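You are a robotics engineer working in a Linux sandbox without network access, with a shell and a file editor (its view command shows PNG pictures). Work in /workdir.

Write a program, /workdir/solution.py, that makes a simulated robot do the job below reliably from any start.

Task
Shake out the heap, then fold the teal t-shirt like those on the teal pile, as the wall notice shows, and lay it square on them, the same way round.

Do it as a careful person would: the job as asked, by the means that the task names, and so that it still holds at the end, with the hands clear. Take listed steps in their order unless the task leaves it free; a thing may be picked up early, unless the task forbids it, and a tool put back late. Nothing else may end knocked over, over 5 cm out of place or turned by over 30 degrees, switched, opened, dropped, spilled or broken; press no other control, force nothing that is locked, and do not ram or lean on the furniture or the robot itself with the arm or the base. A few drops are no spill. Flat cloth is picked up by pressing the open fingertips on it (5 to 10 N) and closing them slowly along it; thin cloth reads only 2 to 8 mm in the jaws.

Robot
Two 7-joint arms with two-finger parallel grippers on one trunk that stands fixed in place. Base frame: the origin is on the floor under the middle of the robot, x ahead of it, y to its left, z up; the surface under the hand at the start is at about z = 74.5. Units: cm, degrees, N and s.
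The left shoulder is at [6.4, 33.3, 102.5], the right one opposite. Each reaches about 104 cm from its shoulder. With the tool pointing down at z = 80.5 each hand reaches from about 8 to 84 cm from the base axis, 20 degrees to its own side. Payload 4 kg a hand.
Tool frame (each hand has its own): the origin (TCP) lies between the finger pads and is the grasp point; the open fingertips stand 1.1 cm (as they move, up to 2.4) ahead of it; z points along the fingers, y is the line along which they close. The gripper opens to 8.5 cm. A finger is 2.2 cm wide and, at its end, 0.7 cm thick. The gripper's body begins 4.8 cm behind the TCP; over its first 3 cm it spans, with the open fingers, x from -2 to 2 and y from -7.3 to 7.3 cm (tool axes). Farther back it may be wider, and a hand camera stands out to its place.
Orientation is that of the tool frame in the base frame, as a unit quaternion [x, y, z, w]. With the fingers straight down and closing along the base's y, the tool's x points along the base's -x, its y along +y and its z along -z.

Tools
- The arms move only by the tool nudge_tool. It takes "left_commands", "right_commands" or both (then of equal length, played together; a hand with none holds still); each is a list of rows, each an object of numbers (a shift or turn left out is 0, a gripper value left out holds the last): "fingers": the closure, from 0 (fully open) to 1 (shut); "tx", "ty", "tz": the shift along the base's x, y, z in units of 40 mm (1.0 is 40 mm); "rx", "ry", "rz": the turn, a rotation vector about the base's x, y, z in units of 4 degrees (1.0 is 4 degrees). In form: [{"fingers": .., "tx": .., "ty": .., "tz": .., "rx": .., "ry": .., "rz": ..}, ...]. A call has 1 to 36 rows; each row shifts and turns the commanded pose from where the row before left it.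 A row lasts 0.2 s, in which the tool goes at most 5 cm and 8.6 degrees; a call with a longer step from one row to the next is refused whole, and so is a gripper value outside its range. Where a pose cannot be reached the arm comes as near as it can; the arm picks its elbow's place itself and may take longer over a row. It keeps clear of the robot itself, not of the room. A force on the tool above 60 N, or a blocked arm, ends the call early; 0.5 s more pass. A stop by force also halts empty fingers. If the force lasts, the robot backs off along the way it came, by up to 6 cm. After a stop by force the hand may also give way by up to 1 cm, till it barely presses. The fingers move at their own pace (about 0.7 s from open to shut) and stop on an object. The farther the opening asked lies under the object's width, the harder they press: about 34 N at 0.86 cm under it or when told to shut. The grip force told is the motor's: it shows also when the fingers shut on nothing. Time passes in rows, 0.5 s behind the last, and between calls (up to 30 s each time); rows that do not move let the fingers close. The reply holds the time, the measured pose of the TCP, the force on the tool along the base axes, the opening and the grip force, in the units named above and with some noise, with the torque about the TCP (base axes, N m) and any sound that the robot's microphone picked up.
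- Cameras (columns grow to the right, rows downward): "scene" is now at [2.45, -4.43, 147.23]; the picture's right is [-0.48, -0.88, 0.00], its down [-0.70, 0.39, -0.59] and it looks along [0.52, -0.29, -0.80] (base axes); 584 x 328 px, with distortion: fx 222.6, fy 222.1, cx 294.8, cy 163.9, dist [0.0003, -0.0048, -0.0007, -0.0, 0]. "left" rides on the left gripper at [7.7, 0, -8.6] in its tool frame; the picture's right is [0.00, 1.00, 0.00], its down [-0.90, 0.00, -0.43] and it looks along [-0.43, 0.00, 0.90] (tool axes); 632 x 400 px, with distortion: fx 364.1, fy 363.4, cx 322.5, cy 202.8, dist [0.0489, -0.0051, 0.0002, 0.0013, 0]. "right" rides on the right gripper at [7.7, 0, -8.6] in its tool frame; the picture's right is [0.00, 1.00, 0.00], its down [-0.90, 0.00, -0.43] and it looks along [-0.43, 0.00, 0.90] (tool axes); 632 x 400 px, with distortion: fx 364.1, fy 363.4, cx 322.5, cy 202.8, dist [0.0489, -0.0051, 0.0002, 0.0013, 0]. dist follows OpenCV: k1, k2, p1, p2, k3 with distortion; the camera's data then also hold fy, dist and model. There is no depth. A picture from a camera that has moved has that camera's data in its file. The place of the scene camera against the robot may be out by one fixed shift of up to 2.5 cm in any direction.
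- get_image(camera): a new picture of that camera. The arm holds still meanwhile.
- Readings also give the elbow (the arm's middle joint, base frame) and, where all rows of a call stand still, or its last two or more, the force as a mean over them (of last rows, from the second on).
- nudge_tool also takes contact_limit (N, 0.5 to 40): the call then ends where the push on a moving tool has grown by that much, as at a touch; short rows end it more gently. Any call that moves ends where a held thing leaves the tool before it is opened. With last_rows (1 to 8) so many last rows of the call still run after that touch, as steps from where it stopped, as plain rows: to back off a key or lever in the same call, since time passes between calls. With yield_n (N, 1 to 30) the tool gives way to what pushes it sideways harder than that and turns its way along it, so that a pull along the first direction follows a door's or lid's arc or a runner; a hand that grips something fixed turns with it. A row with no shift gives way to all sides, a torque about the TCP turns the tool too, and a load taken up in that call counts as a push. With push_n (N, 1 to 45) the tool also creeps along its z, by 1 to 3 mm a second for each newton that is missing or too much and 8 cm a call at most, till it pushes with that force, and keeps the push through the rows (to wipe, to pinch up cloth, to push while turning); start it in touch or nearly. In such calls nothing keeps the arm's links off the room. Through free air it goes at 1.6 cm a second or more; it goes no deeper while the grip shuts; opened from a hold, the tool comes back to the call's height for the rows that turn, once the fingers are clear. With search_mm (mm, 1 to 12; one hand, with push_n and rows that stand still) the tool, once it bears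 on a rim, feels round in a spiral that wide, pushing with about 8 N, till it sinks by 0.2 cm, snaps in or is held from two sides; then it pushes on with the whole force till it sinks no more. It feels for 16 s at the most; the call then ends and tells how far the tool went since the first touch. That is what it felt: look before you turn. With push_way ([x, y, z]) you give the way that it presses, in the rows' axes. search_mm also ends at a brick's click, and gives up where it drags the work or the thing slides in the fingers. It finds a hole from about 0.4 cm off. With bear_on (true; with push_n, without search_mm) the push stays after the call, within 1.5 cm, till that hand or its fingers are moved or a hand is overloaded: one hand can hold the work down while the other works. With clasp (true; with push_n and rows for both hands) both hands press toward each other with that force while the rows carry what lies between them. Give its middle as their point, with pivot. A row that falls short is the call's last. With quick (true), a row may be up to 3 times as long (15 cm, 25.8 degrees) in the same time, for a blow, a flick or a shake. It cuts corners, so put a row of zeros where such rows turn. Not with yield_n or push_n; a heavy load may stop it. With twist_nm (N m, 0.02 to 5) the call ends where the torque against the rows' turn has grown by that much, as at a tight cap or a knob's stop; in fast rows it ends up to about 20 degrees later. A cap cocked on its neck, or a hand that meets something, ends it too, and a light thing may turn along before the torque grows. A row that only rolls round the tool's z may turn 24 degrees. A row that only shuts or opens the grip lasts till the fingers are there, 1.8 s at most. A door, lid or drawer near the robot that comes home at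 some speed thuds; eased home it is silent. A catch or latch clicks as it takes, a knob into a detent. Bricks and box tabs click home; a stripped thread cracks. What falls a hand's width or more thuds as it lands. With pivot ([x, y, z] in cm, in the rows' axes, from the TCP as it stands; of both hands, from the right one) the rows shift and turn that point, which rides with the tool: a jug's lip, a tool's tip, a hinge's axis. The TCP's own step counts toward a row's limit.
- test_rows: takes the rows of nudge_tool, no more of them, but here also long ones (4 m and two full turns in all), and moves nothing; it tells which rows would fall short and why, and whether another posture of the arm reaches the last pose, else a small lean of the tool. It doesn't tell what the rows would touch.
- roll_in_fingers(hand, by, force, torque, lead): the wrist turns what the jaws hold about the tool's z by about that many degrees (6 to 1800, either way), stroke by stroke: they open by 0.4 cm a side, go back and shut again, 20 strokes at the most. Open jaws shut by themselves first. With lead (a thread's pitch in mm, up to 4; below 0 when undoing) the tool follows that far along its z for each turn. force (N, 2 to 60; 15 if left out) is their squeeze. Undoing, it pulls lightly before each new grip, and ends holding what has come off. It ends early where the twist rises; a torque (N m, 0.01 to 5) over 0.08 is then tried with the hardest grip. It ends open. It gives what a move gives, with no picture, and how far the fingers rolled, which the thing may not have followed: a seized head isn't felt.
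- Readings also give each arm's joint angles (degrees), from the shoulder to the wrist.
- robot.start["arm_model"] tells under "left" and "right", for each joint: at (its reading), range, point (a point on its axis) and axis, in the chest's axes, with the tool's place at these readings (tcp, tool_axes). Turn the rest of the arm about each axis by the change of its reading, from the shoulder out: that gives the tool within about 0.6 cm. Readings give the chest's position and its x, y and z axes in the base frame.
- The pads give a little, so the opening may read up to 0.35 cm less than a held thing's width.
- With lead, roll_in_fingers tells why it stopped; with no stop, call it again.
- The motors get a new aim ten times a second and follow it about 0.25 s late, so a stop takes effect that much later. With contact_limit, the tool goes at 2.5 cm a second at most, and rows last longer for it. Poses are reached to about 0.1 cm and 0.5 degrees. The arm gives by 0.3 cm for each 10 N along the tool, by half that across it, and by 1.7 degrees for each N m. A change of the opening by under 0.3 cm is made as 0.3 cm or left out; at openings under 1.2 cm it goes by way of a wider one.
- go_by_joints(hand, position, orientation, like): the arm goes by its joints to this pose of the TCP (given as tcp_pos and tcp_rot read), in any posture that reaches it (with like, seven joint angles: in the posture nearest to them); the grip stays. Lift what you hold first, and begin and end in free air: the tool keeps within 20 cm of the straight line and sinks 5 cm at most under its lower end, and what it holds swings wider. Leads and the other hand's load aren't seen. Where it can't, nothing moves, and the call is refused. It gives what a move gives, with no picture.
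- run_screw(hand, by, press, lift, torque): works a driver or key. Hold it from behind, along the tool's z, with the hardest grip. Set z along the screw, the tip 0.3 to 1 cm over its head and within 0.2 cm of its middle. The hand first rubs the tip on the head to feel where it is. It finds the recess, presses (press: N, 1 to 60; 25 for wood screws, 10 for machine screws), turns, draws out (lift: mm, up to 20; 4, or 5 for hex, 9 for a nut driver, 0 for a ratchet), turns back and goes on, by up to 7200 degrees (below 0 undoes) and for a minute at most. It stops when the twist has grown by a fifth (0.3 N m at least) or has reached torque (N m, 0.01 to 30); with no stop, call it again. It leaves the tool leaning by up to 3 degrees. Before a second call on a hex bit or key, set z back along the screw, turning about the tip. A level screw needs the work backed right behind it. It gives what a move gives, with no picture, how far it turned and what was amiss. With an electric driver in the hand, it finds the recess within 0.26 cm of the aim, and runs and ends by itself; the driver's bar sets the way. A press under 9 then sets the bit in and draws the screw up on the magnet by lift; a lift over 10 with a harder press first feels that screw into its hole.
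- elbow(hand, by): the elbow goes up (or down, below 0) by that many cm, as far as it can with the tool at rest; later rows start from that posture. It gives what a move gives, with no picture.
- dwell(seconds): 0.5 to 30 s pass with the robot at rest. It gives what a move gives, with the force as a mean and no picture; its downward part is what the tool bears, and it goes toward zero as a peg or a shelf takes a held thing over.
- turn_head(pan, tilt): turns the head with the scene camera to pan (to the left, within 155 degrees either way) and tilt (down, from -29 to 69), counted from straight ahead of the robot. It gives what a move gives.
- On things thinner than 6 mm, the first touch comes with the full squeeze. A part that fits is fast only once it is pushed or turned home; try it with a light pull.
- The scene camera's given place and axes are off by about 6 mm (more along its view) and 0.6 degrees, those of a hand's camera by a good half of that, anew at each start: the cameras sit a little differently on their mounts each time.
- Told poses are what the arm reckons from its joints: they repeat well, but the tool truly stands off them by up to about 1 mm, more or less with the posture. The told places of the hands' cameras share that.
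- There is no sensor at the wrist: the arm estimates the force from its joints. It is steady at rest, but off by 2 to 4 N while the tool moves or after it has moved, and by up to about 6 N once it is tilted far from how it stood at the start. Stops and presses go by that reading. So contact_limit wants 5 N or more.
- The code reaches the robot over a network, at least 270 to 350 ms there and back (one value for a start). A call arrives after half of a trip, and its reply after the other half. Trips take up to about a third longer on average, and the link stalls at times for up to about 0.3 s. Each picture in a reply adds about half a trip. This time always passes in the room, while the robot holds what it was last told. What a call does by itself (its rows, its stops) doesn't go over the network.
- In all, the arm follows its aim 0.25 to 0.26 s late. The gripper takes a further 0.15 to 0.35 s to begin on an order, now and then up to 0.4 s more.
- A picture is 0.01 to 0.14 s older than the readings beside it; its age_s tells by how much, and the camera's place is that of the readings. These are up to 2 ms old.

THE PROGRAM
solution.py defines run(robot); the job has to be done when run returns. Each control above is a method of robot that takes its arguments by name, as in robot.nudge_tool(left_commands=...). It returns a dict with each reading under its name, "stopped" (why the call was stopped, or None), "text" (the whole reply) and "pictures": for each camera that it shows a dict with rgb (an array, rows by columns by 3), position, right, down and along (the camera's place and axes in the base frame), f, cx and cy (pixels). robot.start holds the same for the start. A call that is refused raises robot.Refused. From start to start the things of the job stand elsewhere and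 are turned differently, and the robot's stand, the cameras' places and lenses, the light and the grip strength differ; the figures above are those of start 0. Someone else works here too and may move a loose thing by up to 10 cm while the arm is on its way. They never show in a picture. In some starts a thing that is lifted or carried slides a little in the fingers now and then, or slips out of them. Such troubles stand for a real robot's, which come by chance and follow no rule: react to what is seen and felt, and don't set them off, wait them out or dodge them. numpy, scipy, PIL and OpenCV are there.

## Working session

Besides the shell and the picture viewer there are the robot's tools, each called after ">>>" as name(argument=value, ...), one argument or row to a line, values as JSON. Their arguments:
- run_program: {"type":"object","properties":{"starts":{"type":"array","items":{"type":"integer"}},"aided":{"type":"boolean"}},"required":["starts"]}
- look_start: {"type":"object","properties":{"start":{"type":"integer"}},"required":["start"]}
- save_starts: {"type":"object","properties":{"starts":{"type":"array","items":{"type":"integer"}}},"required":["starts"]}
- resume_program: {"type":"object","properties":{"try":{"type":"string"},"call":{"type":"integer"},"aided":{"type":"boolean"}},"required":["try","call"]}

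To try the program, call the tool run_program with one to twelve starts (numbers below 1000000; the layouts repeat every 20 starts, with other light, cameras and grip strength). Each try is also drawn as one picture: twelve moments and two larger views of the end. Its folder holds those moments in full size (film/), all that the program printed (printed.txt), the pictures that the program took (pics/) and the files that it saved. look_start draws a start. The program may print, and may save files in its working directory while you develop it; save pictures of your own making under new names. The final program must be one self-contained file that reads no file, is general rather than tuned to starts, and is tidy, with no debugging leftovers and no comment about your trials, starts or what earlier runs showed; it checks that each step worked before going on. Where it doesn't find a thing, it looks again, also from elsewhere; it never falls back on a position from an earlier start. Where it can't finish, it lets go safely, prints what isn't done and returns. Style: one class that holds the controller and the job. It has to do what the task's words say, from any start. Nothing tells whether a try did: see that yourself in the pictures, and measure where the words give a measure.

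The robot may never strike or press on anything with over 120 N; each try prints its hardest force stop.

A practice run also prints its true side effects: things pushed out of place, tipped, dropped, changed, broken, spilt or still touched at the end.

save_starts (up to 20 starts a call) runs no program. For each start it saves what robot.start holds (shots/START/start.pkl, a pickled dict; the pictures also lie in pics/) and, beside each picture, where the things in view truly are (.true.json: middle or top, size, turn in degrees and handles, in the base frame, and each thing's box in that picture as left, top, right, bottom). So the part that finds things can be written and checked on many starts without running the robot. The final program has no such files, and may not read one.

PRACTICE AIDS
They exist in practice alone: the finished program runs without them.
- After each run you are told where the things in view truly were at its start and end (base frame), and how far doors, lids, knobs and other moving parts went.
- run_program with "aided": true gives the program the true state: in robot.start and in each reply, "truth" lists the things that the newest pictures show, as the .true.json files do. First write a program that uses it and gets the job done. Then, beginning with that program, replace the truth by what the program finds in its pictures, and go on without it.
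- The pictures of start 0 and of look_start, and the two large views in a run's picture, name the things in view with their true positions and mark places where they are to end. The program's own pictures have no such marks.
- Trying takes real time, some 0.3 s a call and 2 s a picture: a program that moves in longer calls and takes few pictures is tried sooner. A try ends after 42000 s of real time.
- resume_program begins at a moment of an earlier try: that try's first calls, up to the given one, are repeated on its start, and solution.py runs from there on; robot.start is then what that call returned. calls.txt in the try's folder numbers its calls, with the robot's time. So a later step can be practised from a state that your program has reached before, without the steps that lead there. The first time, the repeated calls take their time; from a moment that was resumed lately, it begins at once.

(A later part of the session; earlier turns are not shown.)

View /workdir/dev/o.png

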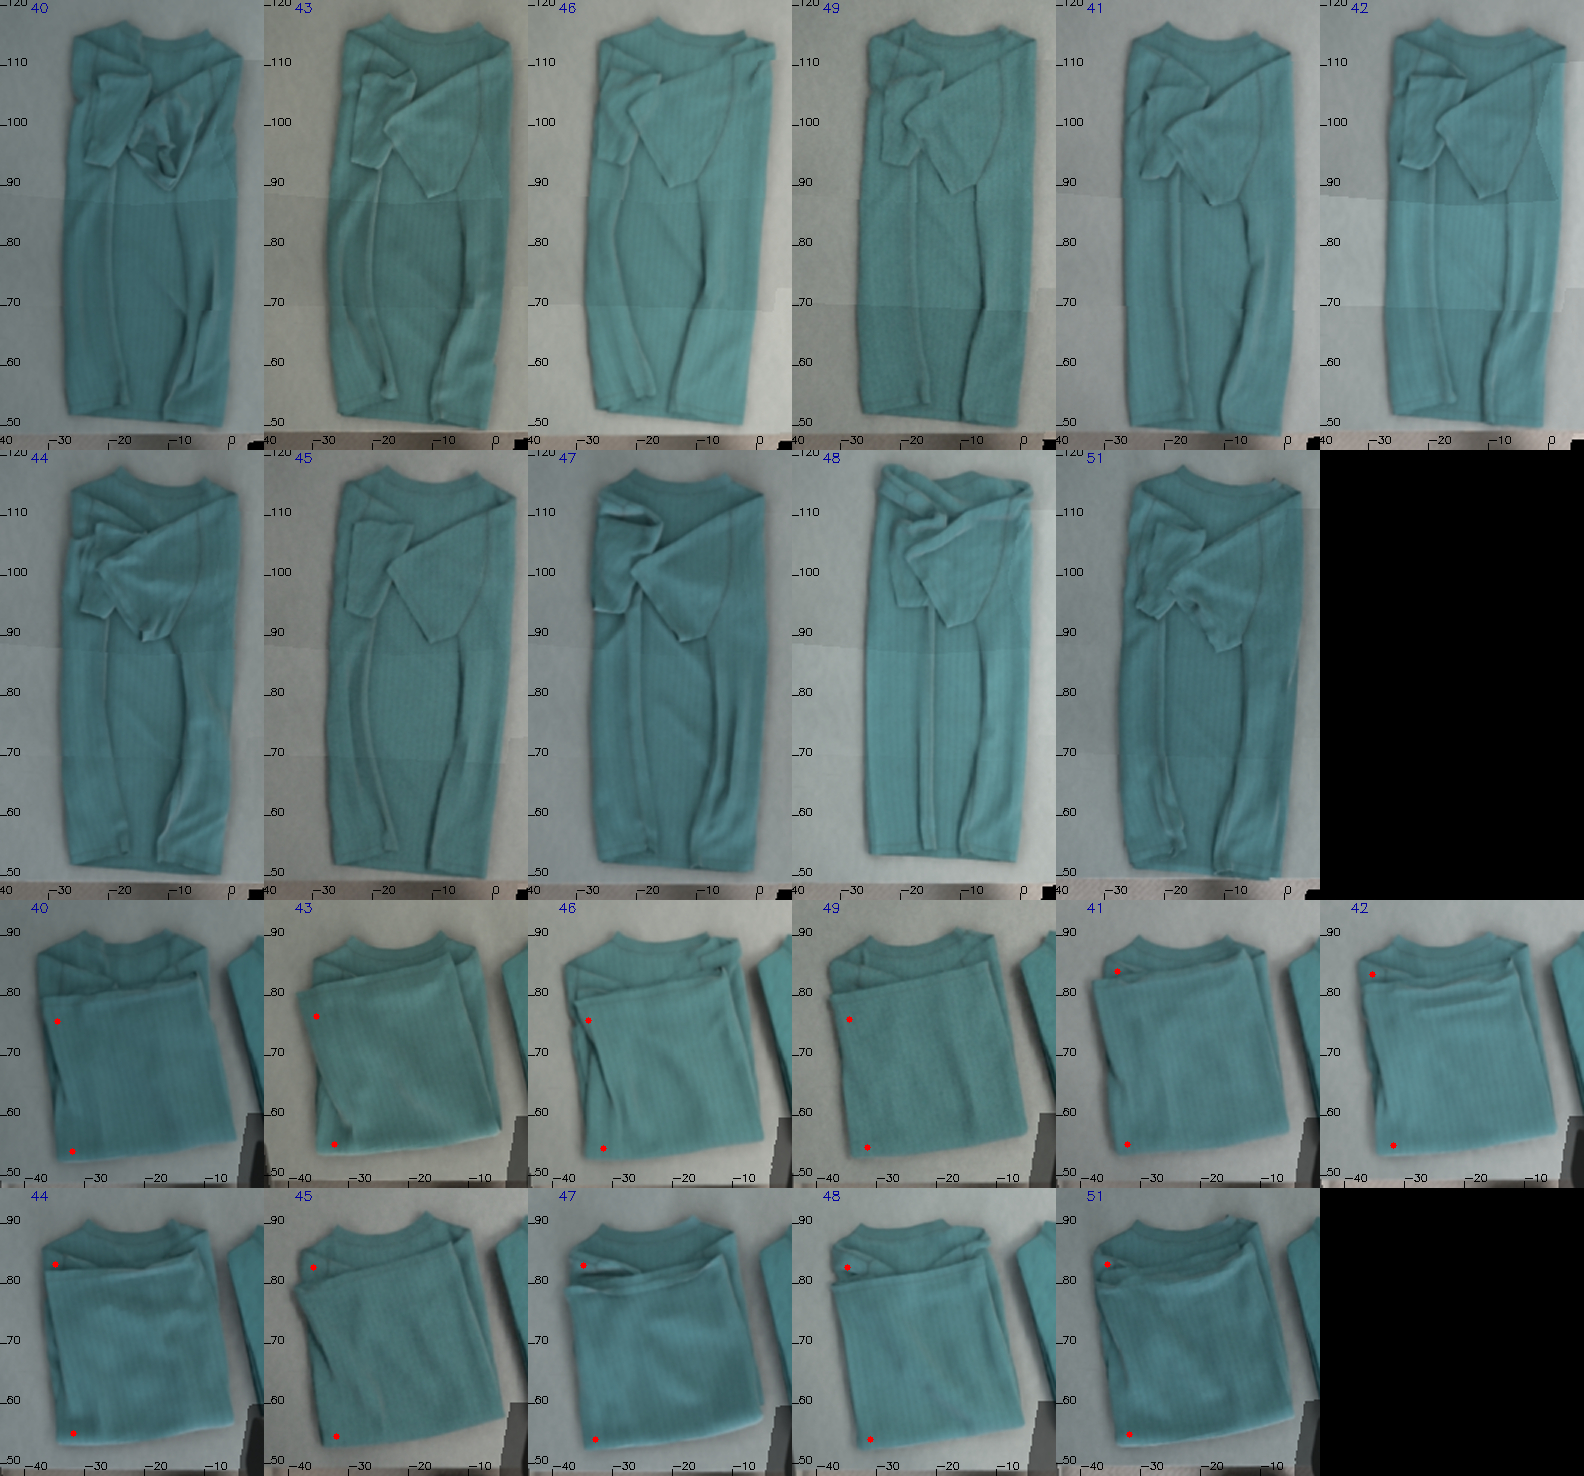

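```bash
cd /workdir/dev; for k in 40 42 44 45 48 51; do echo "### $k home: $(awk '/== fetch_pile/{f=1} f' ../runs/029_start$k/log.txt | grep -m1 'fit find_pile' | cut -c17-) $(grep -m1 -o ' pile .*' ../runs/029_start$k/log.txt)"; awk '/== combed/{f=1} f' ../runs/029_start$k/log.txt | awk '/== return_pile/{f=1} f' | sed 's/shirt \[\[.*top/top/; s/ q[-0-9,]*//; s/push_pile<move_pile/push/' | grep -v "look<\|joints\|(1) R\|^==" | cut -c1-110 | head -14; done
```

```text
### 40 home:  [65.3 76.1 -5.9] 0.86  pile [65.7 76.2 -4. ] [65.8 76.6 -7. ]
#98 pic right top 9.1
   fit find_pile [10.5 74.5 15.5] 0.53
#100[284.6|8335] push(13) R[-7.6 74.   4.6] F[ 2  1 -2] g8.52
#102[291.4|8506] push(16) R[20.2 78.6  0. ] F[ 0  1 -2] g8.52
#104 pic right top 9.1
   fit find_pile [37.5 75.3 -1.2] 0.57
#106[302.5|8549] push(14) R[20.  75.3  4.5] F[ 1  1 -3] g8.52
#108[309.1|8690] push(15) R[48.  77.3  0.1] F[ 0  1 -1] g8.52
#110 pic right top 9.0
   fit find_pile [63.8 75.3 -6.8] 0.55
### 42 home:  [65.6 76.9  8.6] 0.87  pile [65.9 76.7 11. ] [64.7 76.9  8. ]
#97 pic right top 9.6
   fit find_pile [12.2 71.  14.7] 0.5
#99 pic right
   fit find_pile [12.4 70.4 15. ] 0.49
#101 pic right
   fit find_pile [12.4 70.3 14.8] 0.49
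#103 pic right
   fit find_pile [12.4 70.3 14.9] 0.49
#104[278.6|8076] let_go<attempt(7) L[-28.  38.  16.] F[0 1 2] g4.52 R[12.4 64.3 51.3] F[-1  0  0] g8.47
#106 pic right
   fit find_pile [12.2 71.1 15.2] 0.5
#107[285.6|8096] push(13) R[-5.5 69.1  4.7] F[0 0 2] g8.47
#109[292.1|8252] push(15) R[21.3 73.8  0.2] F[-1  0  1] g8.47
#111 pic right top 9.6
### 44 home:  [ 62.4  75.9 -14.5] 0.87  pile [ 63.1  75.5 -13. ] [ 62.4  75.9 -16. ]
#98 pic right top 9.3
   fit find_pile [12.5 69.6 17.3] 0.52
#99[280.4|8386] push(12) R[-5.3 67.9  4.5] F[ 1  1 -1] g8.53
#101[287.0|8546] push(15) R[19.7 75.   0.1] F[1 1 1] g8.53
#103 pic right top 9.3
   fit find_pile [36.1 72.5  4.9] 0.53
#105[297.9|8586] push(14) R[18.6 71.8  4.6] F[ 0 -1  0] g8.53
#107[304.7|8736] push(16) R[45.7 81.1  0.1] F[0 0 2] g8.53
#109 pic right top 9.3
   fit find_pile [ 59.9  75.4 -12.5] 0.53
#110[313.7|8769] push(16) R[42.4 77.5  4.5] F[0 0 1] g8.53
#112[318.6|8820] push(7) R[45.1 78.6  0.1] F[1 0 1] g8.53
#114 pic right top 9.3
   fit find_pile [ 62.   75.7 -14.7] 0.54
### 45 home:  [62.  83.6  5.5] 0.89  pile [61.9 83.4  8. ] [60.7 83.7  5. ]
#97 pic right top 8.7
   fit find_pile [12.6 75.4 18.9] 0.55
#98[277.0|7729] push(12) R[-5.  72.6  4.6] F[ 1 -2  1] g8.50
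#100[283.6|7902] push(15) R[19.6 79.2  0. ] F[ 3  0 -1] g8.50
#102 pic right top 8.7
   fit find_pile [37.4 79.4  7. ] 0.56
#104[295.2|7969] push(13) R[20.1 76.7  4.5] F[1 0 1] g8.50
#106[301.6|8130] push(14) R[44.7 81.4  0.1] F[1 1 1] g8.50
#108 pic right top 8.7
   fit find_pile [69.2 75.3  9.9] 0.45
#110 pic right
   fit find_pile [69.6 74.6  9.9] 0.57
#111[312.6|8197] push(13) R[89.6 78.1  4.5] F[1 0 0] g8.50
#113[319.3|8359] push(11) R[76.9 75.9 -0.6] F[1 1 1] g8.50
### 48 home:  [65.1 77.3 -0.5] 0.87  pile [64.4 77.3  1. ] [64.  77.9 -2. ]
#94 pic right top 10.6
   fit find_pile [11.5 71.4 18.8] 0.58
#95[265.1|8159] push(12) R[-6.4 69.4  4.5] F[-1 -2  0] g8.48
#97[271.6|8325] push(15) R[20.5 75.8  0.1] F[ 1 -1 -1] g8.48
#99 pic right top 10.3
   fit find_pile [38.1 75.3  8.4] 0.56
#100[280.0|8359] push(13) R[20.5 74.3  4.5] F[ 0 -1  1] g8.48
#102[286.5|8534] push(15) R[47.7 79.1  0.1] F[-1  0  2] g8.48
#104 pic right top 10.2
   fit find_pile [63.7 77.6  1.4] 0.57
### 51 home:  [67.  77.8 13.5] 0.93  pile [67.5 77.3 15. ] [66.9 77.4 13. ]
#99 pic right top 9.3
   fit find_pile [10.7 75.8 15.5] 0.5
#100[276.7|7973] push(13) R[-7.1 74.8  4.5] F[-1 -1  1] g8.51
#102[283.3|8155] push(16) R[21.  78.1  0.1] F[ 2 -1 -1] g8.51
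#104 pic right top 9.3
   fit find_pile [37.9 76.7  3.7] 0.5
#106[293.8|8194] push(14) R[20.5 75.5  4.4] F[ 1 -1  0] g8.51
#108[300.4|8354] push(16) R[50.  73.5  0.1] F[ 2  0 -2] g8.51
#110 pic right top 9.3
   fit find_pile [71.2 75.2 33.7] 0.39
#113 pic right
   fit find_pile [72.4 74.4 14.5] 0.59
#114[312.6|8404] push(12) R[92.1 79.3  4.6] F[ 0 -1 -1] g8.51
#116[319.2|8607] push(11) R[80.  76.3 -0.5] F[ 0 -1  0] g8.51
```

```bash
cd /workdir/dev; wc -l src/*.py; cat src/a_base.py src/b_ctl.py src/c_grip.py
```

```text
  338 src/a_base.py
  150 src/b_ctl.py
   53 src/c_grip.py
   80 src/d1_open.py
  122 src/d2_fold.py
   60 src/e_pile.py
   77 src/f_stack.py
   85 src/g_job.py
    4 src/z_run.py
  969 total
"""Shake out the teal t-shirt, fold it as the wall notice shows and lay it on the pile.

Places are given in the table's frame: u runs to the right along the table, v away from the
robot and z up from its top, in cm. A *frame* is (u, v, turn) of a thing lying on the table.
A *pose* of a hand is (u, v, z) of its shut fingertips, their lean from straight down toward
u and v, and the heading of the hand's camera, in degrees.

Only the right hand reaches the pile, and it takes two hands to lay the folded shirt down flat.
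So the pile is slid to where both reach, and slid back with the shirt on it.
"""
import re
from types import SimpleNamespace

import cv2
import numpy as np
from scipy import ndimage
from scipy.spatial.transform import Rotation
from scipy.stats import siegelslopes

L, R = "left", "right"
AXES = np.array([[-1, -1, 0], [1, -1, 0], [0, 0, 2 ** .5]]) / 2 ** .5   # u, v, z in the base frame
ORIGIN = np.array([0, 0, 74.5])
NEAR_EDGE, BACK_EDGE = 48.6, 120.5
SHOULDER = {L: AXES @ ([6.4, 33.3, 102.5] - ORIGIN), R: AXES @ ([6.4, -33.3, 102.5] - ORIGIN)}
UPPER_ARM, FOREARM, HAND, FINGERTIP = 42.08, 31.44, 33.35, 2.4
ELBOW_ROLL = {L: -8, R: -18}            # the third joint's angle in the posture that the arms keep
OPEN, EMPTY = 8.5, 0.1                  # openings: widest, and less than any cloth reads

PARKED = np.array([-28, 38, 16, 1, 15, 85])      # the left hand's pose when it is not needed

# One half of the flat shirt, from the middle of its hem, and the size of a folded one.
HEM, PIT, CUFF, TIP = (25, 0), (25.3, 40), (30, 38.8), (37, 50.5)
SLEEVE_TOP, SHOULDER_END, NECK, NAPE = (30, 56.3), (20.5, 61.2), (7.4, 65.8), (2.5, 64.1)
WIDTH, LENGTH, PILE_TOP = 28.6, 36.5, 3.9
STRIP = 26.0, 28.6                      # the widths at hem and shoulders with the sides in

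OPENED = np.array([-3, 53, -6])         # the frame in which the shirt is laid out to be looked over
LAID = np.array([-16, 53, -1])          # the frame in which it is laid out for folding
PACKAGE = np.array([-22.5, 72.5, 9])    # the frame from which the folded shirt is turned over
ATTEMPTS, LAYS, PATIENCE = 8, 3, 650    # no new attempt is begun after PATIENCE seconds

SIDE_Z, SIDE_STROKE, SIDE_OPEN, TIP_BITE = (2., 2.8), 4.5, 2.2, 1.
HEM_HEIGHT, HEM_STROKE, HEM_OPEN, HEM_BITE, HEM_APART = 3, 3.5, 2.2, .6, .3
FLIP_ROLL, FLIP_TURN, FLIP_TOP, FLIP_HEIGHT, FLIP_STROKE, FLIP_OPEN, FLIP_FAR = 50, 80, 10.5, 6, 4.5, 2.2, 31
FLIP_TIMING = .15, .45, .8, 1, 1
LANDING = np.array([.5, -1.7, 4])       # how the turned shirt lies against the mirror image of its grips

# The map that pictures are drawn onto.
PIXELS = 4.0
MAP_U, MAP_V = np.meshgrid(np.arange(-66, 104, 1 / PIXELS), np.arange(36, 121, 1 / PIXELS))
MAP_CORNER = np.array([MAP_U[0, 0], MAP_V[0, 0]])


def unit(azimuth):
    angle = np.radians(azimuth)
    return np.stack([np.cos(angle), np.sin(angle)], -1)


def bearing(way):
    return np.degrees(np.arctan2(way[..., 1], way[..., 0]))


def place(frame, points):
    """Where points given in a frame (or in each of many frames) lie on the table."""
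    frame, points = np.asarray(frame, float), np.asarray(points, float)
    if frame.ndim > 1 and points.ndim > 1:
        frame = frame[:, None]
    turn = frame[..., 2]
    return frame[..., :2] + points[..., :1] * unit(turn) + points[..., 1:] * unit(turn + 90)


def within(frame, points):
    """Points on the table, as seen from a frame."""
    return place([0, 0, -frame[2]], np.asarray(points) - frame[:2])


def outline(corners, side=1, step=1.0):
    """Evenly spaced points and their outward normals along an anticlockwise polyline."""
    corners = np.array(corners, float)
    run = np.r_[0, np.cumsum(np.linalg.norm(np.diff(corners, axis=0), axis=1))]
    marks = np.arange(step / 2, run[-1], step)
    points = np.stack([np.interp(marks, run, corners[:, k]) for k in (0, 1)], 1)
    normals = unit(bearing(np.gradient(points, axis=0)) - 90)
    return np.stack([points, normals]) * [side, 1]


# ---------------------------------------------------------------- poses of the hands

def pose(at, height, azimuth=90.0, tilt=0.0, heading=None):
    """Fingertips over `at`, leaning by `tilt` toward `azimuth`."""
    return np.r_[at[:2], height, tilt * unit(azimuth), azimuth if heading is None else heading]


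def shifted(p, way=(0, 0), up=0.0):
    return p + np.r_[way, up, 0, 0, 0]


def attitude(p):
    """The tool's axes (as columns) in the table's frame."""
    p = np.asarray(p)
    lean = Rotation.from_rotvec(np.radians(np.stack([p[..., 4], -p[..., 3], 0 * p[..., 3]], -1)))
    down = Rotation.from_euler("xz", np.stack([0 * p[..., 5] + 180, p[..., 5]], -1), degrees=True)
    return (lean * down).as_matrix()


def pose_from(tips, axes, near):
    """The pose of these tool axes, with its heading unwound to lie near `near`."""
    lean = np.degrees(np.arccos(np.clip(-axes[2, 2], -1, 1))) * unit(bearing(axes[:, 2]))
    heading = -bearing((attitude(np.r_[tips, lean, 0]).T @ axes)[:, 0])
    return np.r_[tips, lean, (heading - near + 180) % 360 - 180 + near]


def pointing(lean):
    tilt = np.radians(np.linalg.norm(lean, axis=-1, keepdims=True))
    return np.concatenate([np.sin(tilt) * unit(bearing(lean)), -np.cos(tilt)], -1)


def strain(hand, tips, way):
    """How far the elbow and the wrist go beyond their easy range with the fingers along `way`."""
    wrist = np.asarray(tips) - HAND * way - SHOULDER[hand]
    out = np.hypot(wrist[..., 0], wrist[..., 1])
    span = np.hypot(out, wrist[..., 2])
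    elbow = np.arccos(np.clip((span ** 2 - UPPER_ARM ** 2 - FOREARM ** 2) / (2 * UPPER_ARM * FOREARM), -1, 1))
    slope = np.arctan2(out, wrist[..., 2]) + elbow \
        - np.arctan2(FOREARM * np.sin(elbow), UPPER_ARM + FOREARM * np.cos(elbow))
    outward = (way[..., :2] * wrist[..., :2]).sum(-1) / out
    bend = np.degrees(np.arccos(np.clip(np.sin(slope) * outward + np.cos(slope) * way[..., 2], -1, 1)))
    bend *= np.sign(np.cos(slope) * outward - np.sin(slope) * way[..., 2])
    excess = [20 * (span - 71.2), 6 * (np.degrees(elbow) - 141), 3 * (10 - bend), 3 * (bend - 105), 3 * (12 - out)]
    return np.maximum(excess, 0).sum(0)


def eased(hand, p):
    """The pose, leaning more or less where the arm needs it."""
    way = p[3:5] + 8 * unit(bearing(p[:2] - SHOULDER[hand][:2]))
    more = np.arange(-60, 100, .5)
    leans = p[3:5] + more[:, None] * unit(bearing(way))
    return np.r_[p[:3], leans[np.argmin(np.abs(more) + strain(hand, p[:3], pointing(leans)))], p[5]]


def fingertip_retreat(gap):
    """How far open fingertips stand behind shut ones."""
    return 1.3 * (gap / OPEN) ** 2.6


def stance(hand, at, closing, gap, height=0.0, scoop=0.0, pitch=0.0, heading=None, firm=False):
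    """A reachable pose whose lower fingertip rests at `height`, the jaws' middle over `at`.

    The jaws close along azimuth `closing` (if `firm`, exactly; else the tips are kept level
    instead). They lean by `scoop` that way, and by about `pitch` toward the camera's heading.
    """
    wanted = bearing(at - SHOULDER[hand][:2]) if heading is None else heading
    square = closing + 90 + 180 * np.round((wanted - closing - 90) / 180)
    swing, bank = ([0.], np.arange(-10, 11, 2.)) if firm else (np.arange(-60, 61, 2.), [0.])
    swing, bank, nod = (g.ravel() for g in np.meshgrid(swing, bank, np.arange(-30, 66, 1.)))
    sideways = (bank + scoop) * np.sign(unit(closing) @ unit(square + 90))
    axes = Rotation.from_euler("yxz", np.c_[nod, 180 + sideways, square + swing], degrees=True).as_matrix()
    cost = np.abs(swing) + 1.5 * np.abs(bank) + .7 * np.abs(nod - pitch)
    axes = axes[np.argmin(cost + strain(hand, np.r_[at, height + 1], axes[:, :, 2]))]
    tips = np.r_[at, height] + fingertip_retreat(gap) * axes[:, 2]
    tips[:2] += .8 * np.clip(4 * axes[2, 0], -1, 1) * axes[:2, 0]
    tips[2] += 1.1 * abs(axes[2, 0]) + (gap / 2 + .7) * abs(axes[2, 1])
    return pose_from(tips, axes, square)


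def abreast(near, far, span):
    """The far hand's poses, each moved along v until it is `span` from the near hand's."""
    near, far = np.array(near), np.array(far)
    far[:, 1] = near[:, 1] + np.sqrt(span ** 2 - (far[:, 0] - near[:, 0]) ** 2 - (far[:, 2] - near[:, 2]) ** 2)
    return {L: near, R: far}


def arc(start, end, rise):
    """Waypoints that carry a held edge over from one pose to another."""
    shape = (.1, .4), (.4, 1), (.6, 1), (.88, .5), (1, 0)
    return [shifted(start + (end - start) * share, up=rise * part) for share, part in shape]


# ---------------------------------------------------------------- pictures

def project(picture, points):
    """Pixel places of points given in the table's frame."""
    camera = np.array([picture[k] for k in ("right", "down", "along")], float)
    seen = (points @ AXES + ORIGIN - np.array(picture["position"], float)) @ camera.T
    x, y = (seen[..., k] / np.maximum(seen[..., 2], 1e-3) for k in (0, 1))
    k1, k2, p1, p2, k3 = picture["dist"]
    r2 = np.minimum(x * x + y * y, 4)
    radial = 1 + k1 * r2 + k2 * r2 ** 2 + k3 * r2 ** 3
    return (picture["f"] * (x * radial + 2 * p1 * x * y + p2 * (r2 + 2 * x * x)) + picture["cx"],
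            picture["fy"] * (y * radial + p1 * (r2 + 2 * y * y) + 2 * p2 * x * y) + picture["cy"])


def unhidden(picture, gap):
    """The pixels of a hand's camera that its own fingers leave free."""
    free = np.ones(picture["rgb"].shape[:2], np.float32)
    tip = FINGERTIP + .1 - fingertip_retreat(gap)
    profile = (-.15, tip), (1.2, tip), (-.15, -3), (2.2, -1.5), (4.5, -5)
    for side in (-1, 1):
        finger = np.array([[x, side * (gap / 2 + y), z] for x in (-1.3, 1.3) for y, z in profile])
        seen = (finger - [7.7, 0, -8.6]) @ np.array([[0, 1, 0], [-.9, 0, -.43], [-.43, 0, .9]]).T
        pixels = seen[:, :2] / seen[:, 2:] * picture["f"] + [picture["cx"], picture["cy"]]
        cv2.fillConvexPoly(free, cv2.convexHull(pixels.astype(np.int32)), 0)
    free[:3] = 0
    return cv2.erode(free, np.ones((9, 9)))


def top_view(picture, gap, height):
    """A hand's picture on the map, for things at this height: what is seen, and what is teal."""
    cols, rows = (a.astype(np.float32) for a in project(picture, np.dstack([MAP_U, MAP_V, 0 * MAP_U + height])))
    rgb = cv2.remap(cv2.GaussianBlur(picture["rgb"].astype(np.float32), (0, 0), .7), cols, rows, cv2.INTER_LINEAR)
    seen = cv2.remap(unhidden(picture, gap), cols, rows, cv2.INTER_LINEAR) > .99
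    hue = np.log((rgb[..., 1] + rgb[..., 2]) / 2 + 6) - np.log(rgb[..., 0] + 6)
    on_table = seen & (MAP_V > NEAR_EDGE + 1.5)
    table_hue = min(np.percentile(hue[on_table], 20), .2) if on_table.any() else 0
    teal = ndimage.binary_opening(seen & (hue > table_hue + .2))
    foot = AXES @ (picture["position"] - ORIGIN)
    slant = np.where(seen, np.hypot(MAP_U - foot[0], MAP_V - foot[1]) / foot[2], np.inf)
    return SimpleNamespace(rgb=rgb, seen=seen, teal=teal, slant=slant)


def merged(views):
    """One map from several, each place taken from the view that looks down on it most steeply."""
    best = np.argmin([view.slant for view in views], axis=0)
    rows, cols = np.indices(best.shape)
    return SimpleNamespace(**{name: np.array([vars(view)[name] for view in views])[best, rows, cols]
                              for name in vars(views[0])})


def patch(view, near, least=40):
    """The patch of cloth nearest to a place, with its rim and the distance from that; or None."""
    away, nearest = ndimage.distance_transform_edt(~view.seen, return_indices=True)
    labels, _ = ndimage.label(ndimage.binary_fill_holes(view.teal[tuple(nearest)] & (away < 6 * PIXELS)))
    large = np.bincount(labels[view.seen], minlength=labels.max() + 1) > least * PIXELS ** 2
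    large[0] = False
    if not large.any():
        return None
    mask = labels == labels.flat[np.argmin(np.where(large[labels], np.hypot(MAP_U - near[0], MAP_V - near[1]), 1e9))]
    outside = ndimage.distance_transform_edt(~mask) - ndimage.distance_transform_edt(mask) + mask - .5
    outside = ndimage.gaussian_filter(outside / PIXELS, 1)
    rim = max(cv2.findContours(mask.astype(np.uint8), cv2.RETR_EXTERNAL, cv2.CHAIN_APPROX_NONE)[0], key=len)
    rim = outline(rim[::-1, 0] / PIXELS + MAP_CORNER, step=.5)[0]
    return SimpleNamespace(
        mask=mask, seen=view.seen.astype(np.float32), outside=outside, slope=np.gradient(outside, 1 / PIXELS)[::-1],
        rim=rim, points=np.c_[MAP_U[mask], MAP_V[mask]], area=mask.sum() / PIXELS ** 2,
        printed=(mask & view.seen & ~view.teal).sum() / PIXELS ** 2)


def sample(field, points):
    cells = (np.asarray(points) - MAP_CORNER) * PIXELS
    return ndimage.map_coordinates(field, [cells[..., 1], cells[..., 0]], order=1, mode="nearest")


def fit(cloth, shape, guesses, tolerance=.8, scales=(4, 3, 2, 2, 1.5, 1, 1, .8, .8, .8)):
    """The frame in which an outline best follows the patch's rim, and the share of it that does."""
    frames = np.atleast_2d(np.array(guesses, float))
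    for scale in (*scales, None):
        points = place(frames, shape[0])
        miss, seen = sample(cloth.outside, points), sample(cloth.seen, points) > .9
        slope = np.stack([sample(s, points) for s in cloth.slope], -1)
        alike = seen & ((slope * place(frames * [0, 0, 1], shape[1])).sum(-1) > .3)
        if scale:
            arm = points - frames[:, None, :2]
            rate = np.dstack([slope, np.radians(slope[..., 1] * arm[..., 0] - slope[..., 0] * arm[..., 1])])
            weight = alike / (1 + (miss / scale) ** 2) ** 2
            normal = np.einsum("gp,gpi,gpj->gij", weight, rate, rate) + np.diag([.2, .2, .02])
            frames = frames - np.linalg.solve(normal, np.einsum("gp,gpi,gp->gi", weight, rate, miss)[..., None])[..., 0]
    share = (alike * np.exp(-(miss / tolerance) ** 2 / 2)).sum(1) / np.maximum(seen.sum(1), .7 * seen.shape[1])
    return frames[np.argmax(share)], share.max()


def edge_along(cloth, start, azimuth, reach):
    """Where a line from inside the patch leaves it, if that is in view; else None."""
    line = start + np.arange(0, reach, .05)[:, None] * unit(azimuth)
    beyond = np.nonzero(sample(cloth.outside, line) > 0)[0]
    if len(beyond) and beyond[0] and sample(cloth.seen, line[beyond[:1]])[0] > .9:
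        return line[beyond[0]]
    return None


def fold_line(cloth, frame, side, stations):
    """The frame along a long edge of the patch, and how far anything sticks out beyond it."""
    edge = [edge_along(cloth, place(frame, [0, y]), frame[2] + 90 - 90 * side, 45) for y in stations]
    edge = [point for point in edge if point is not None]
    if len(edge) < len(stations) / 2:
        raise RuntimeError("the shirt's edge is not in view")
    across, along = within(frame, edge).T
    slope, offset = siegelslopes(across, along)
    line = np.r_[place(frame, [offset, 0]), frame[2] - np.degrees(np.arctan(slope))]
    return line, np.max(side * within(line, edge)[:, 0])


def protrusion(cloth, near=None):
    """The end of the lobe that sticks out most from a heap (near a place), and where it points."""
    depth = -cloth.outside
    radius = min(7, depth.max() - 1)
    beyond = ndimage.distance_transform_edt(depth < radius) / PIXELS
    rim = cloth.rim[(sample(cloth.seen, cloth.rim) > .9) & (cloth.rim[:, 1] > NEAR_EDGE + 2)]
    off = 0 if near is None else np.maximum(np.linalg.norm(rim - near, axis=1) - 8, 0)
    tip = rim[np.argmax(sample(beyond, rim) - off)]
    return tip, outward(cloth, tip)


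def outward(cloth, tip):
    """The azimuth in which the patch points at a place on its rim."""
    return bearing(tip - cloth.points[np.linalg.norm(cloth.points - tip, axis=1) < 8].mean(0))


def around(frame, shift, turn):
    """Guesses near a frame, turned about the middle of the shirt's body."""
    middle = np.array([0, 35])
    return [np.r_[place(frame, middle) + [du, dv] - place([0, 0, frame[2] + dt], middle), frame[2] + dt]
            for du in (-shift, 0, shift) for dv in (-shift, 0, shift) for dt in (-turn, 0, turn)]


def sleeve(side, cuff=(CUFF, TIP)):
    """The outline of one sleeve, on to beyond the neck."""
    beyond = np.array([NAPE, NECK, np.add(NECK, SHOULDER_END) / 2]) * [-1, 1]
    return outline([*cuff, SLEEVE_TOP, SHOULDER_END, NECK, NAPE, *beyond], side)


def flank(side):
    return outline([(10, 0), HEM, (PIT[0], PIT[1] - 5)], side)


def sleeve_top(frame, side):
    """The grip on the upper edge of a sleeve that lies in this frame."""
    return dict(at=place(frame, [29 * side, 53.3]), closing=frame[2] - 15 * side, gap=5.5, pitch=10)


def box(cloth):
    """The frame and the size of the upright rectangle that a folded shirt fills."""
    def spans(turn, share):
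        return np.percentile(place([0, 0, -turn], cloth.rim), [share, 100 - share], axis=0)
    turn = min(np.arange(-40, 40, .5), key=lambda t: np.prod(np.diff(spans(t, 4), axis=0)))
    low, high = np.c_[spans(turn, 9)[:, 0], spans(turn, 1.5)[:, 1]]
    return np.r_[place([0, 0, turn], (low + high) / 2), turn], high - low


class ShirtFolder:
    """Drives the two arms and does the job. A step that goes wrong raises RuntimeError."""

    def __init__(self, robot):
        self.robot = robot
        self.reading = robot.start
        self.poses = {}                 # where each hand will be once the queued rows have run
        self.rows = []                  # per row: hand -> (pose, opening or None)
        self.pile = None                # the pile's frame when last seen
        self.home = None                # the pile's own frame, while it stands elsewhere
        self.package = None             # the folded shirt's frame and size
        self.end = None                 # a place near which an end of the shirt was left
        self.stacked = False            # whether the shirt may lie on the pile
        for hand in (L, R):
            self.resync(hand)

    # ------------------------------------------------------------ moving

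    def measured(self, hand):
        """The place of the hand's TCP and its axes, in the base frame."""
        return np.array(self.reading[hand + "_tcp_pos"]), Rotation.from_quat(self.reading[hand + "_tcp_rot"]).as_matrix()

    def resync(self, hand):
        tcp, axes = self.measured(hand)
        tips = AXES @ (tcp + FINGERTIP * axes[:, 2] - ORIGIN)
        self.poses[hand] = pose_from(tips, AXES @ axes, self.poses[hand][5] if hand in self.poses else 90)

    def gap(self, hand):
        return self.reading[hand + "_finger_gap"]

    def holds(self, hand):
        return EMPTY < self.gap(hand) < 1.4

    def go(self, paths, step=4.8, turn=8.0, gaps=None):
        """Queue a joint move of the hands through their waypoints (or to a single pose)."""
        paths = {hand: list(np.atleast_2d(path)) for hand, path in paths.items()}
        count = max(map(len, paths.values()))
        fine, effort = {}, 1e-9
        for hand, path in paths.items():
            path = [self.poses[hand]] * (count + 1 - len(path)) + path
            between = [eased(hand, p) for a, b in zip(path, path[1:]) for p in np.linspace(a, b, 17)[1:]]
            fine[hand] = np.array(path[:1] + between)
            axes = attitude(fine[hand])
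            shifts = np.linalg.norm(np.diff(fine[hand][:, :3] - FINGERTIP * axes[:, :, 2], axis=0), axis=1)
            turns = np.degrees(Rotation.from_matrix(axes[1:] @ axes[:-1].transpose(0, 2, 1)).magnitude())
            effort = np.maximum(effort, np.maximum(shifts / step, turns / turn))
            self.poses[hand] = fine[hand][-1]
        run = np.r_[0, np.cumsum(effort)]
        for mark in np.linspace(0, run[-1], int(np.ceil(run[-1])) + 1)[1:]:
            self.rows.append({hand: (np.array([np.interp(mark, run, column) for column in fine[hand].T]),
                                     (gaps or {}).get(hand)) for hand in paths})

    def creep(self, gaps, count, way=(0, 0), up=.05):
        """Queue rows that barely move, while the fingers go to these openings."""
        for _ in range(count):
            for hand in gaps:
                self.poses[hand] = shifted(self.poses[hand], way, up)
            self.rows.append({hand: (self.poses[hand], gap) for hand, gap in gaps.items()})

    def commands(self, hand, rows, longest):
        tcp, axes = self.measured(hand)
        commands = []
        for row in rows:
            p, gap = row.get(hand, (None, None))
            shift = turn = np.zeros(3)
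            if p is not None:
                aim = AXES.T @ attitude(p)
                shift = p[:3] @ AXES + ORIGIN - FINGERTIP * aim[:, 2] - tcp
                turn = Rotation.from_matrix(aim @ axes.T).as_rotvec(degrees=True)
                shift = shift * min(1, 4.98 * longest / (np.linalg.norm(shift) + 1e-9))
                turn = turn * min(1, 8.55 * longest / (np.linalg.norm(turn) + 1e-9))
                tcp, axes = tcp + shift, Rotation.from_rotvec(turn, degrees=True).as_matrix() @ axes
            commands.append(dict(zip(("tx", "ty", "tz", "rx", "ry", "rz"), (np.r_[shift, turn] / 4).tolist())))
            if gap is not None:
                commands[-1]["fingers"] = float(np.clip(1 - gap / OPEN, 0, 1))
        return commands

    def play(self, closing=(), **options):
        """Run the queued rows, and check that the hands got there and kept what they held."""
        rows, self.rows = self.rows, []
        while rows:
            part = rows[:int(np.ceil(len(rows) / np.ceil(len(rows) / 36)))]
            hands = [hand for hand in (L, R) if any(hand in row for row in part)]
            self.reading = self.robot.nudge_tool(
                **{hand + "_commands": self.commands(hand, part, 3 if options.get("quick") else 1) for hand in hands},
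                **options)
            stop, text = self.reading["stopped"], self.reading["text"]
            row = re.search(r"(?:stopped in|arm can:) row (\d+)", text)
            short = re.search(r"short by ([\d.]+) cm", text)
            trouble = None
            if any(self.gap(hand) < EMPTY for hand in (L, R) if hand not in closing):
                trouble = "the cloth slipped out of the fingers"
            elif "out of reach" in text:
                trouble = None if row and short and float(short.group(1)) < 2.5 else "a place is out of reach"
            elif stop and "contact_limit" not in options and not (row and "left the tool" in text):
                trouble = f"a move was stopped: {stop}"
            if trouble or "contact_limit" in options:
                for hand in (L, R):
                    self.resync(hand)
                if trouble:
                    raise RuntimeError(trouble)
                return
            rows = rows[max(1, int(row.group(1)) - (not short)) if row else len(part):]

    # ------------------------------------------------------------ looking

    def view(self, hand, height=.4):
        return top_view(self.robot.get_image(camera=hand)["pictures"][hand], self.gap(hand), height)

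    def look(self, spots, height=.4, park=True):
        """Bring the right hand over these places, open, and return what its camera sees."""
        views = []
        for spot in np.atleast_2d(spots) - [0, 6]:
            here = self.poses[R]
            azimuth = np.clip(bearing(spot - SHOULDER[R][:2]) + 5, 62, 95)
            paths = {R: [shifted(here, up=max(0, 14 - here[2])), pose(spot, 51, azimuth, 22, 90)]}
            if park and not np.allclose(self.poses[L], PARKED, atol=2):
                paths[L] = self.aside()
            self.go(paths, gaps={R: OPEN})
            self.play()
            views.append(self.view(R, height))
        for hand in (L, R) if park else (R,):
            self.straighten(hand)
        return merged(views)

    def straighten(self, hand):
        """Bring the elbow high and a little outward, out of the other arm's way."""
        like = np.array(self.reading[hand + "_joint angles"], float)
        roll = ELBOW_ROLL[hand]
        if abs(like[2] - roll) < (12 if hand == L else 20):
            return
        tips, bend = self.poses[hand], np.radians(like[3])
        wrist = (tips[:3] - HAND * pointing(tips[3:5]) - SHOULDER[hand]) @ AXES
        pitch = np.arctan2(np.hypot(*wrist[:2]), wrist[2]) - np.arctan2(np.sin(bend), UPPER_ARM / FOREARM + np.cos(bend))
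        swing = np.degrees(np.arctan2(FOREARM * np.sin(bend) * np.sin(np.radians(roll)), np.hypot(*wrist[:2])))
        like[[0, 1, 2, 4]] = bearing(wrist) * (1 if hand == R else -1) + swing, np.degrees(pitch), roll, -roll
        try:
            self.reading = self.robot.go_by_joints(hand=hand, position=list(self.reading[hand + "_tcp_pos"]),
                                                   orientation=list(self.reading[hand + "_tcp_rot"]), like=like.tolist())
        except self.robot.Refused:
            self.reading = self.robot.elbow(hand=hand, by=20)

    def shirt_in(self, view, near):
        """The patch of cloth nearest to a place, leaving out the pile."""
        across, along = within(self.pile, np.dstack([MAP_U, MAP_V])).transpose(2, 0, 1)
        view.seen &= (across < -WIDTH / 2 - 2) | (across > WIDTH / 2 + 6) | (np.abs(along) > LENGTH / 2 + 4)
        cloth = patch(view, near)
        if cloth is None:
            raise RuntimeError("the shirt is not in view")
        return cloth

    # ------------------------------------------------------------ gripping

    def bear(self, hands, force, deeper=.4):
        """Lower or raise fingertips that touch until they press with about this force."""
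        lowest = {hand: self.poses[hand][2] - deeper for hand in hands}
        for _ in range(5):
            lack = {hand: force - self.reading[hand + "_ft_force"][2] for hand in hands}
            down = {hand: np.clip(n / 18, -1, self.poses[hand][2] - lowest[hand]) for hand, n in lack.items() if abs(n) > 5}
            moves = {hand: shifted(self.poses[hand], up=-by) for hand, by in down.items() if abs(by) > .1}
            if not moves:
                return
            self.go(moves)
            self.play()

    def pinch(self, grips, force=8.0, rise=2.0):
        """Press the open fingertips on the cloth and close them; try wider if they come up empty.

        `grips` holds the arguments of each hand's stance.
        """
        for wider in (0, 1.5, 3):
            opening = {hand: grip["gap"] + wider for hand, grip in grips.items()}
            spots = {hand: stance(hand, **{**grip, "gap": opening[hand]}) for hand, grip in grips.items()}
            if wider:
                self.creep(opening, 4)
            else:
                self.go({hand: shifted(p, up=8) for hand, p in spots.items()}, gaps=opening)
            self.go({hand: shifted(p, up=2) for hand, p in spots.items()})
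            self.go({hand: shifted(p, up=-force / 25) for hand, p in spots.items()}, step=1.5)
            self.play()
            self.bear(spots, force)
            self.creep(dict.fromkeys(spots, 0), round(1.5 + max(opening.values())), (.03, .03), .015)
            self.go({hand: shifted(self.poses[hand], up=rise + force / 25) for hand in spots})
            self.play(closing=spots)
            if max(map(self.gap, spots)) > .85:
                self.creep(dict.fromkeys(spots, 0), 2)
                self.play(closing=spots)
            grips = {hand: grip for hand, grip in grips.items() if not self.holds(hand)}
            if not grips:
                return
        raise RuntimeError("the fingers did not get hold of the cloth")

    def release(self, hands, azimuth, stroke=0.0, gap=3.5):
        """Queue: open a little, stroke the held edge out toward `azimuth`, and rise."""
        self.creep(dict.fromkeys(hands, gap), 4, .15 * unit(azimuth), .02)
        if stroke:
            self.go({hand: shifted(self.poses[hand], stroke * unit(azimuth)) for hand in hands}, step=2)
        self.go({hand: shifted(self.poses[hand], up=6) for hand in hands})

    def aside(self):
        """The left hand's way to its place off the table."""
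        here = self.poses[L]
        return [np.r_[(here[:2] + PARKED[:2]) / 2, max(here[2], 15), (here[3:] + PARKED[3:]) / 2], PARKED]
```

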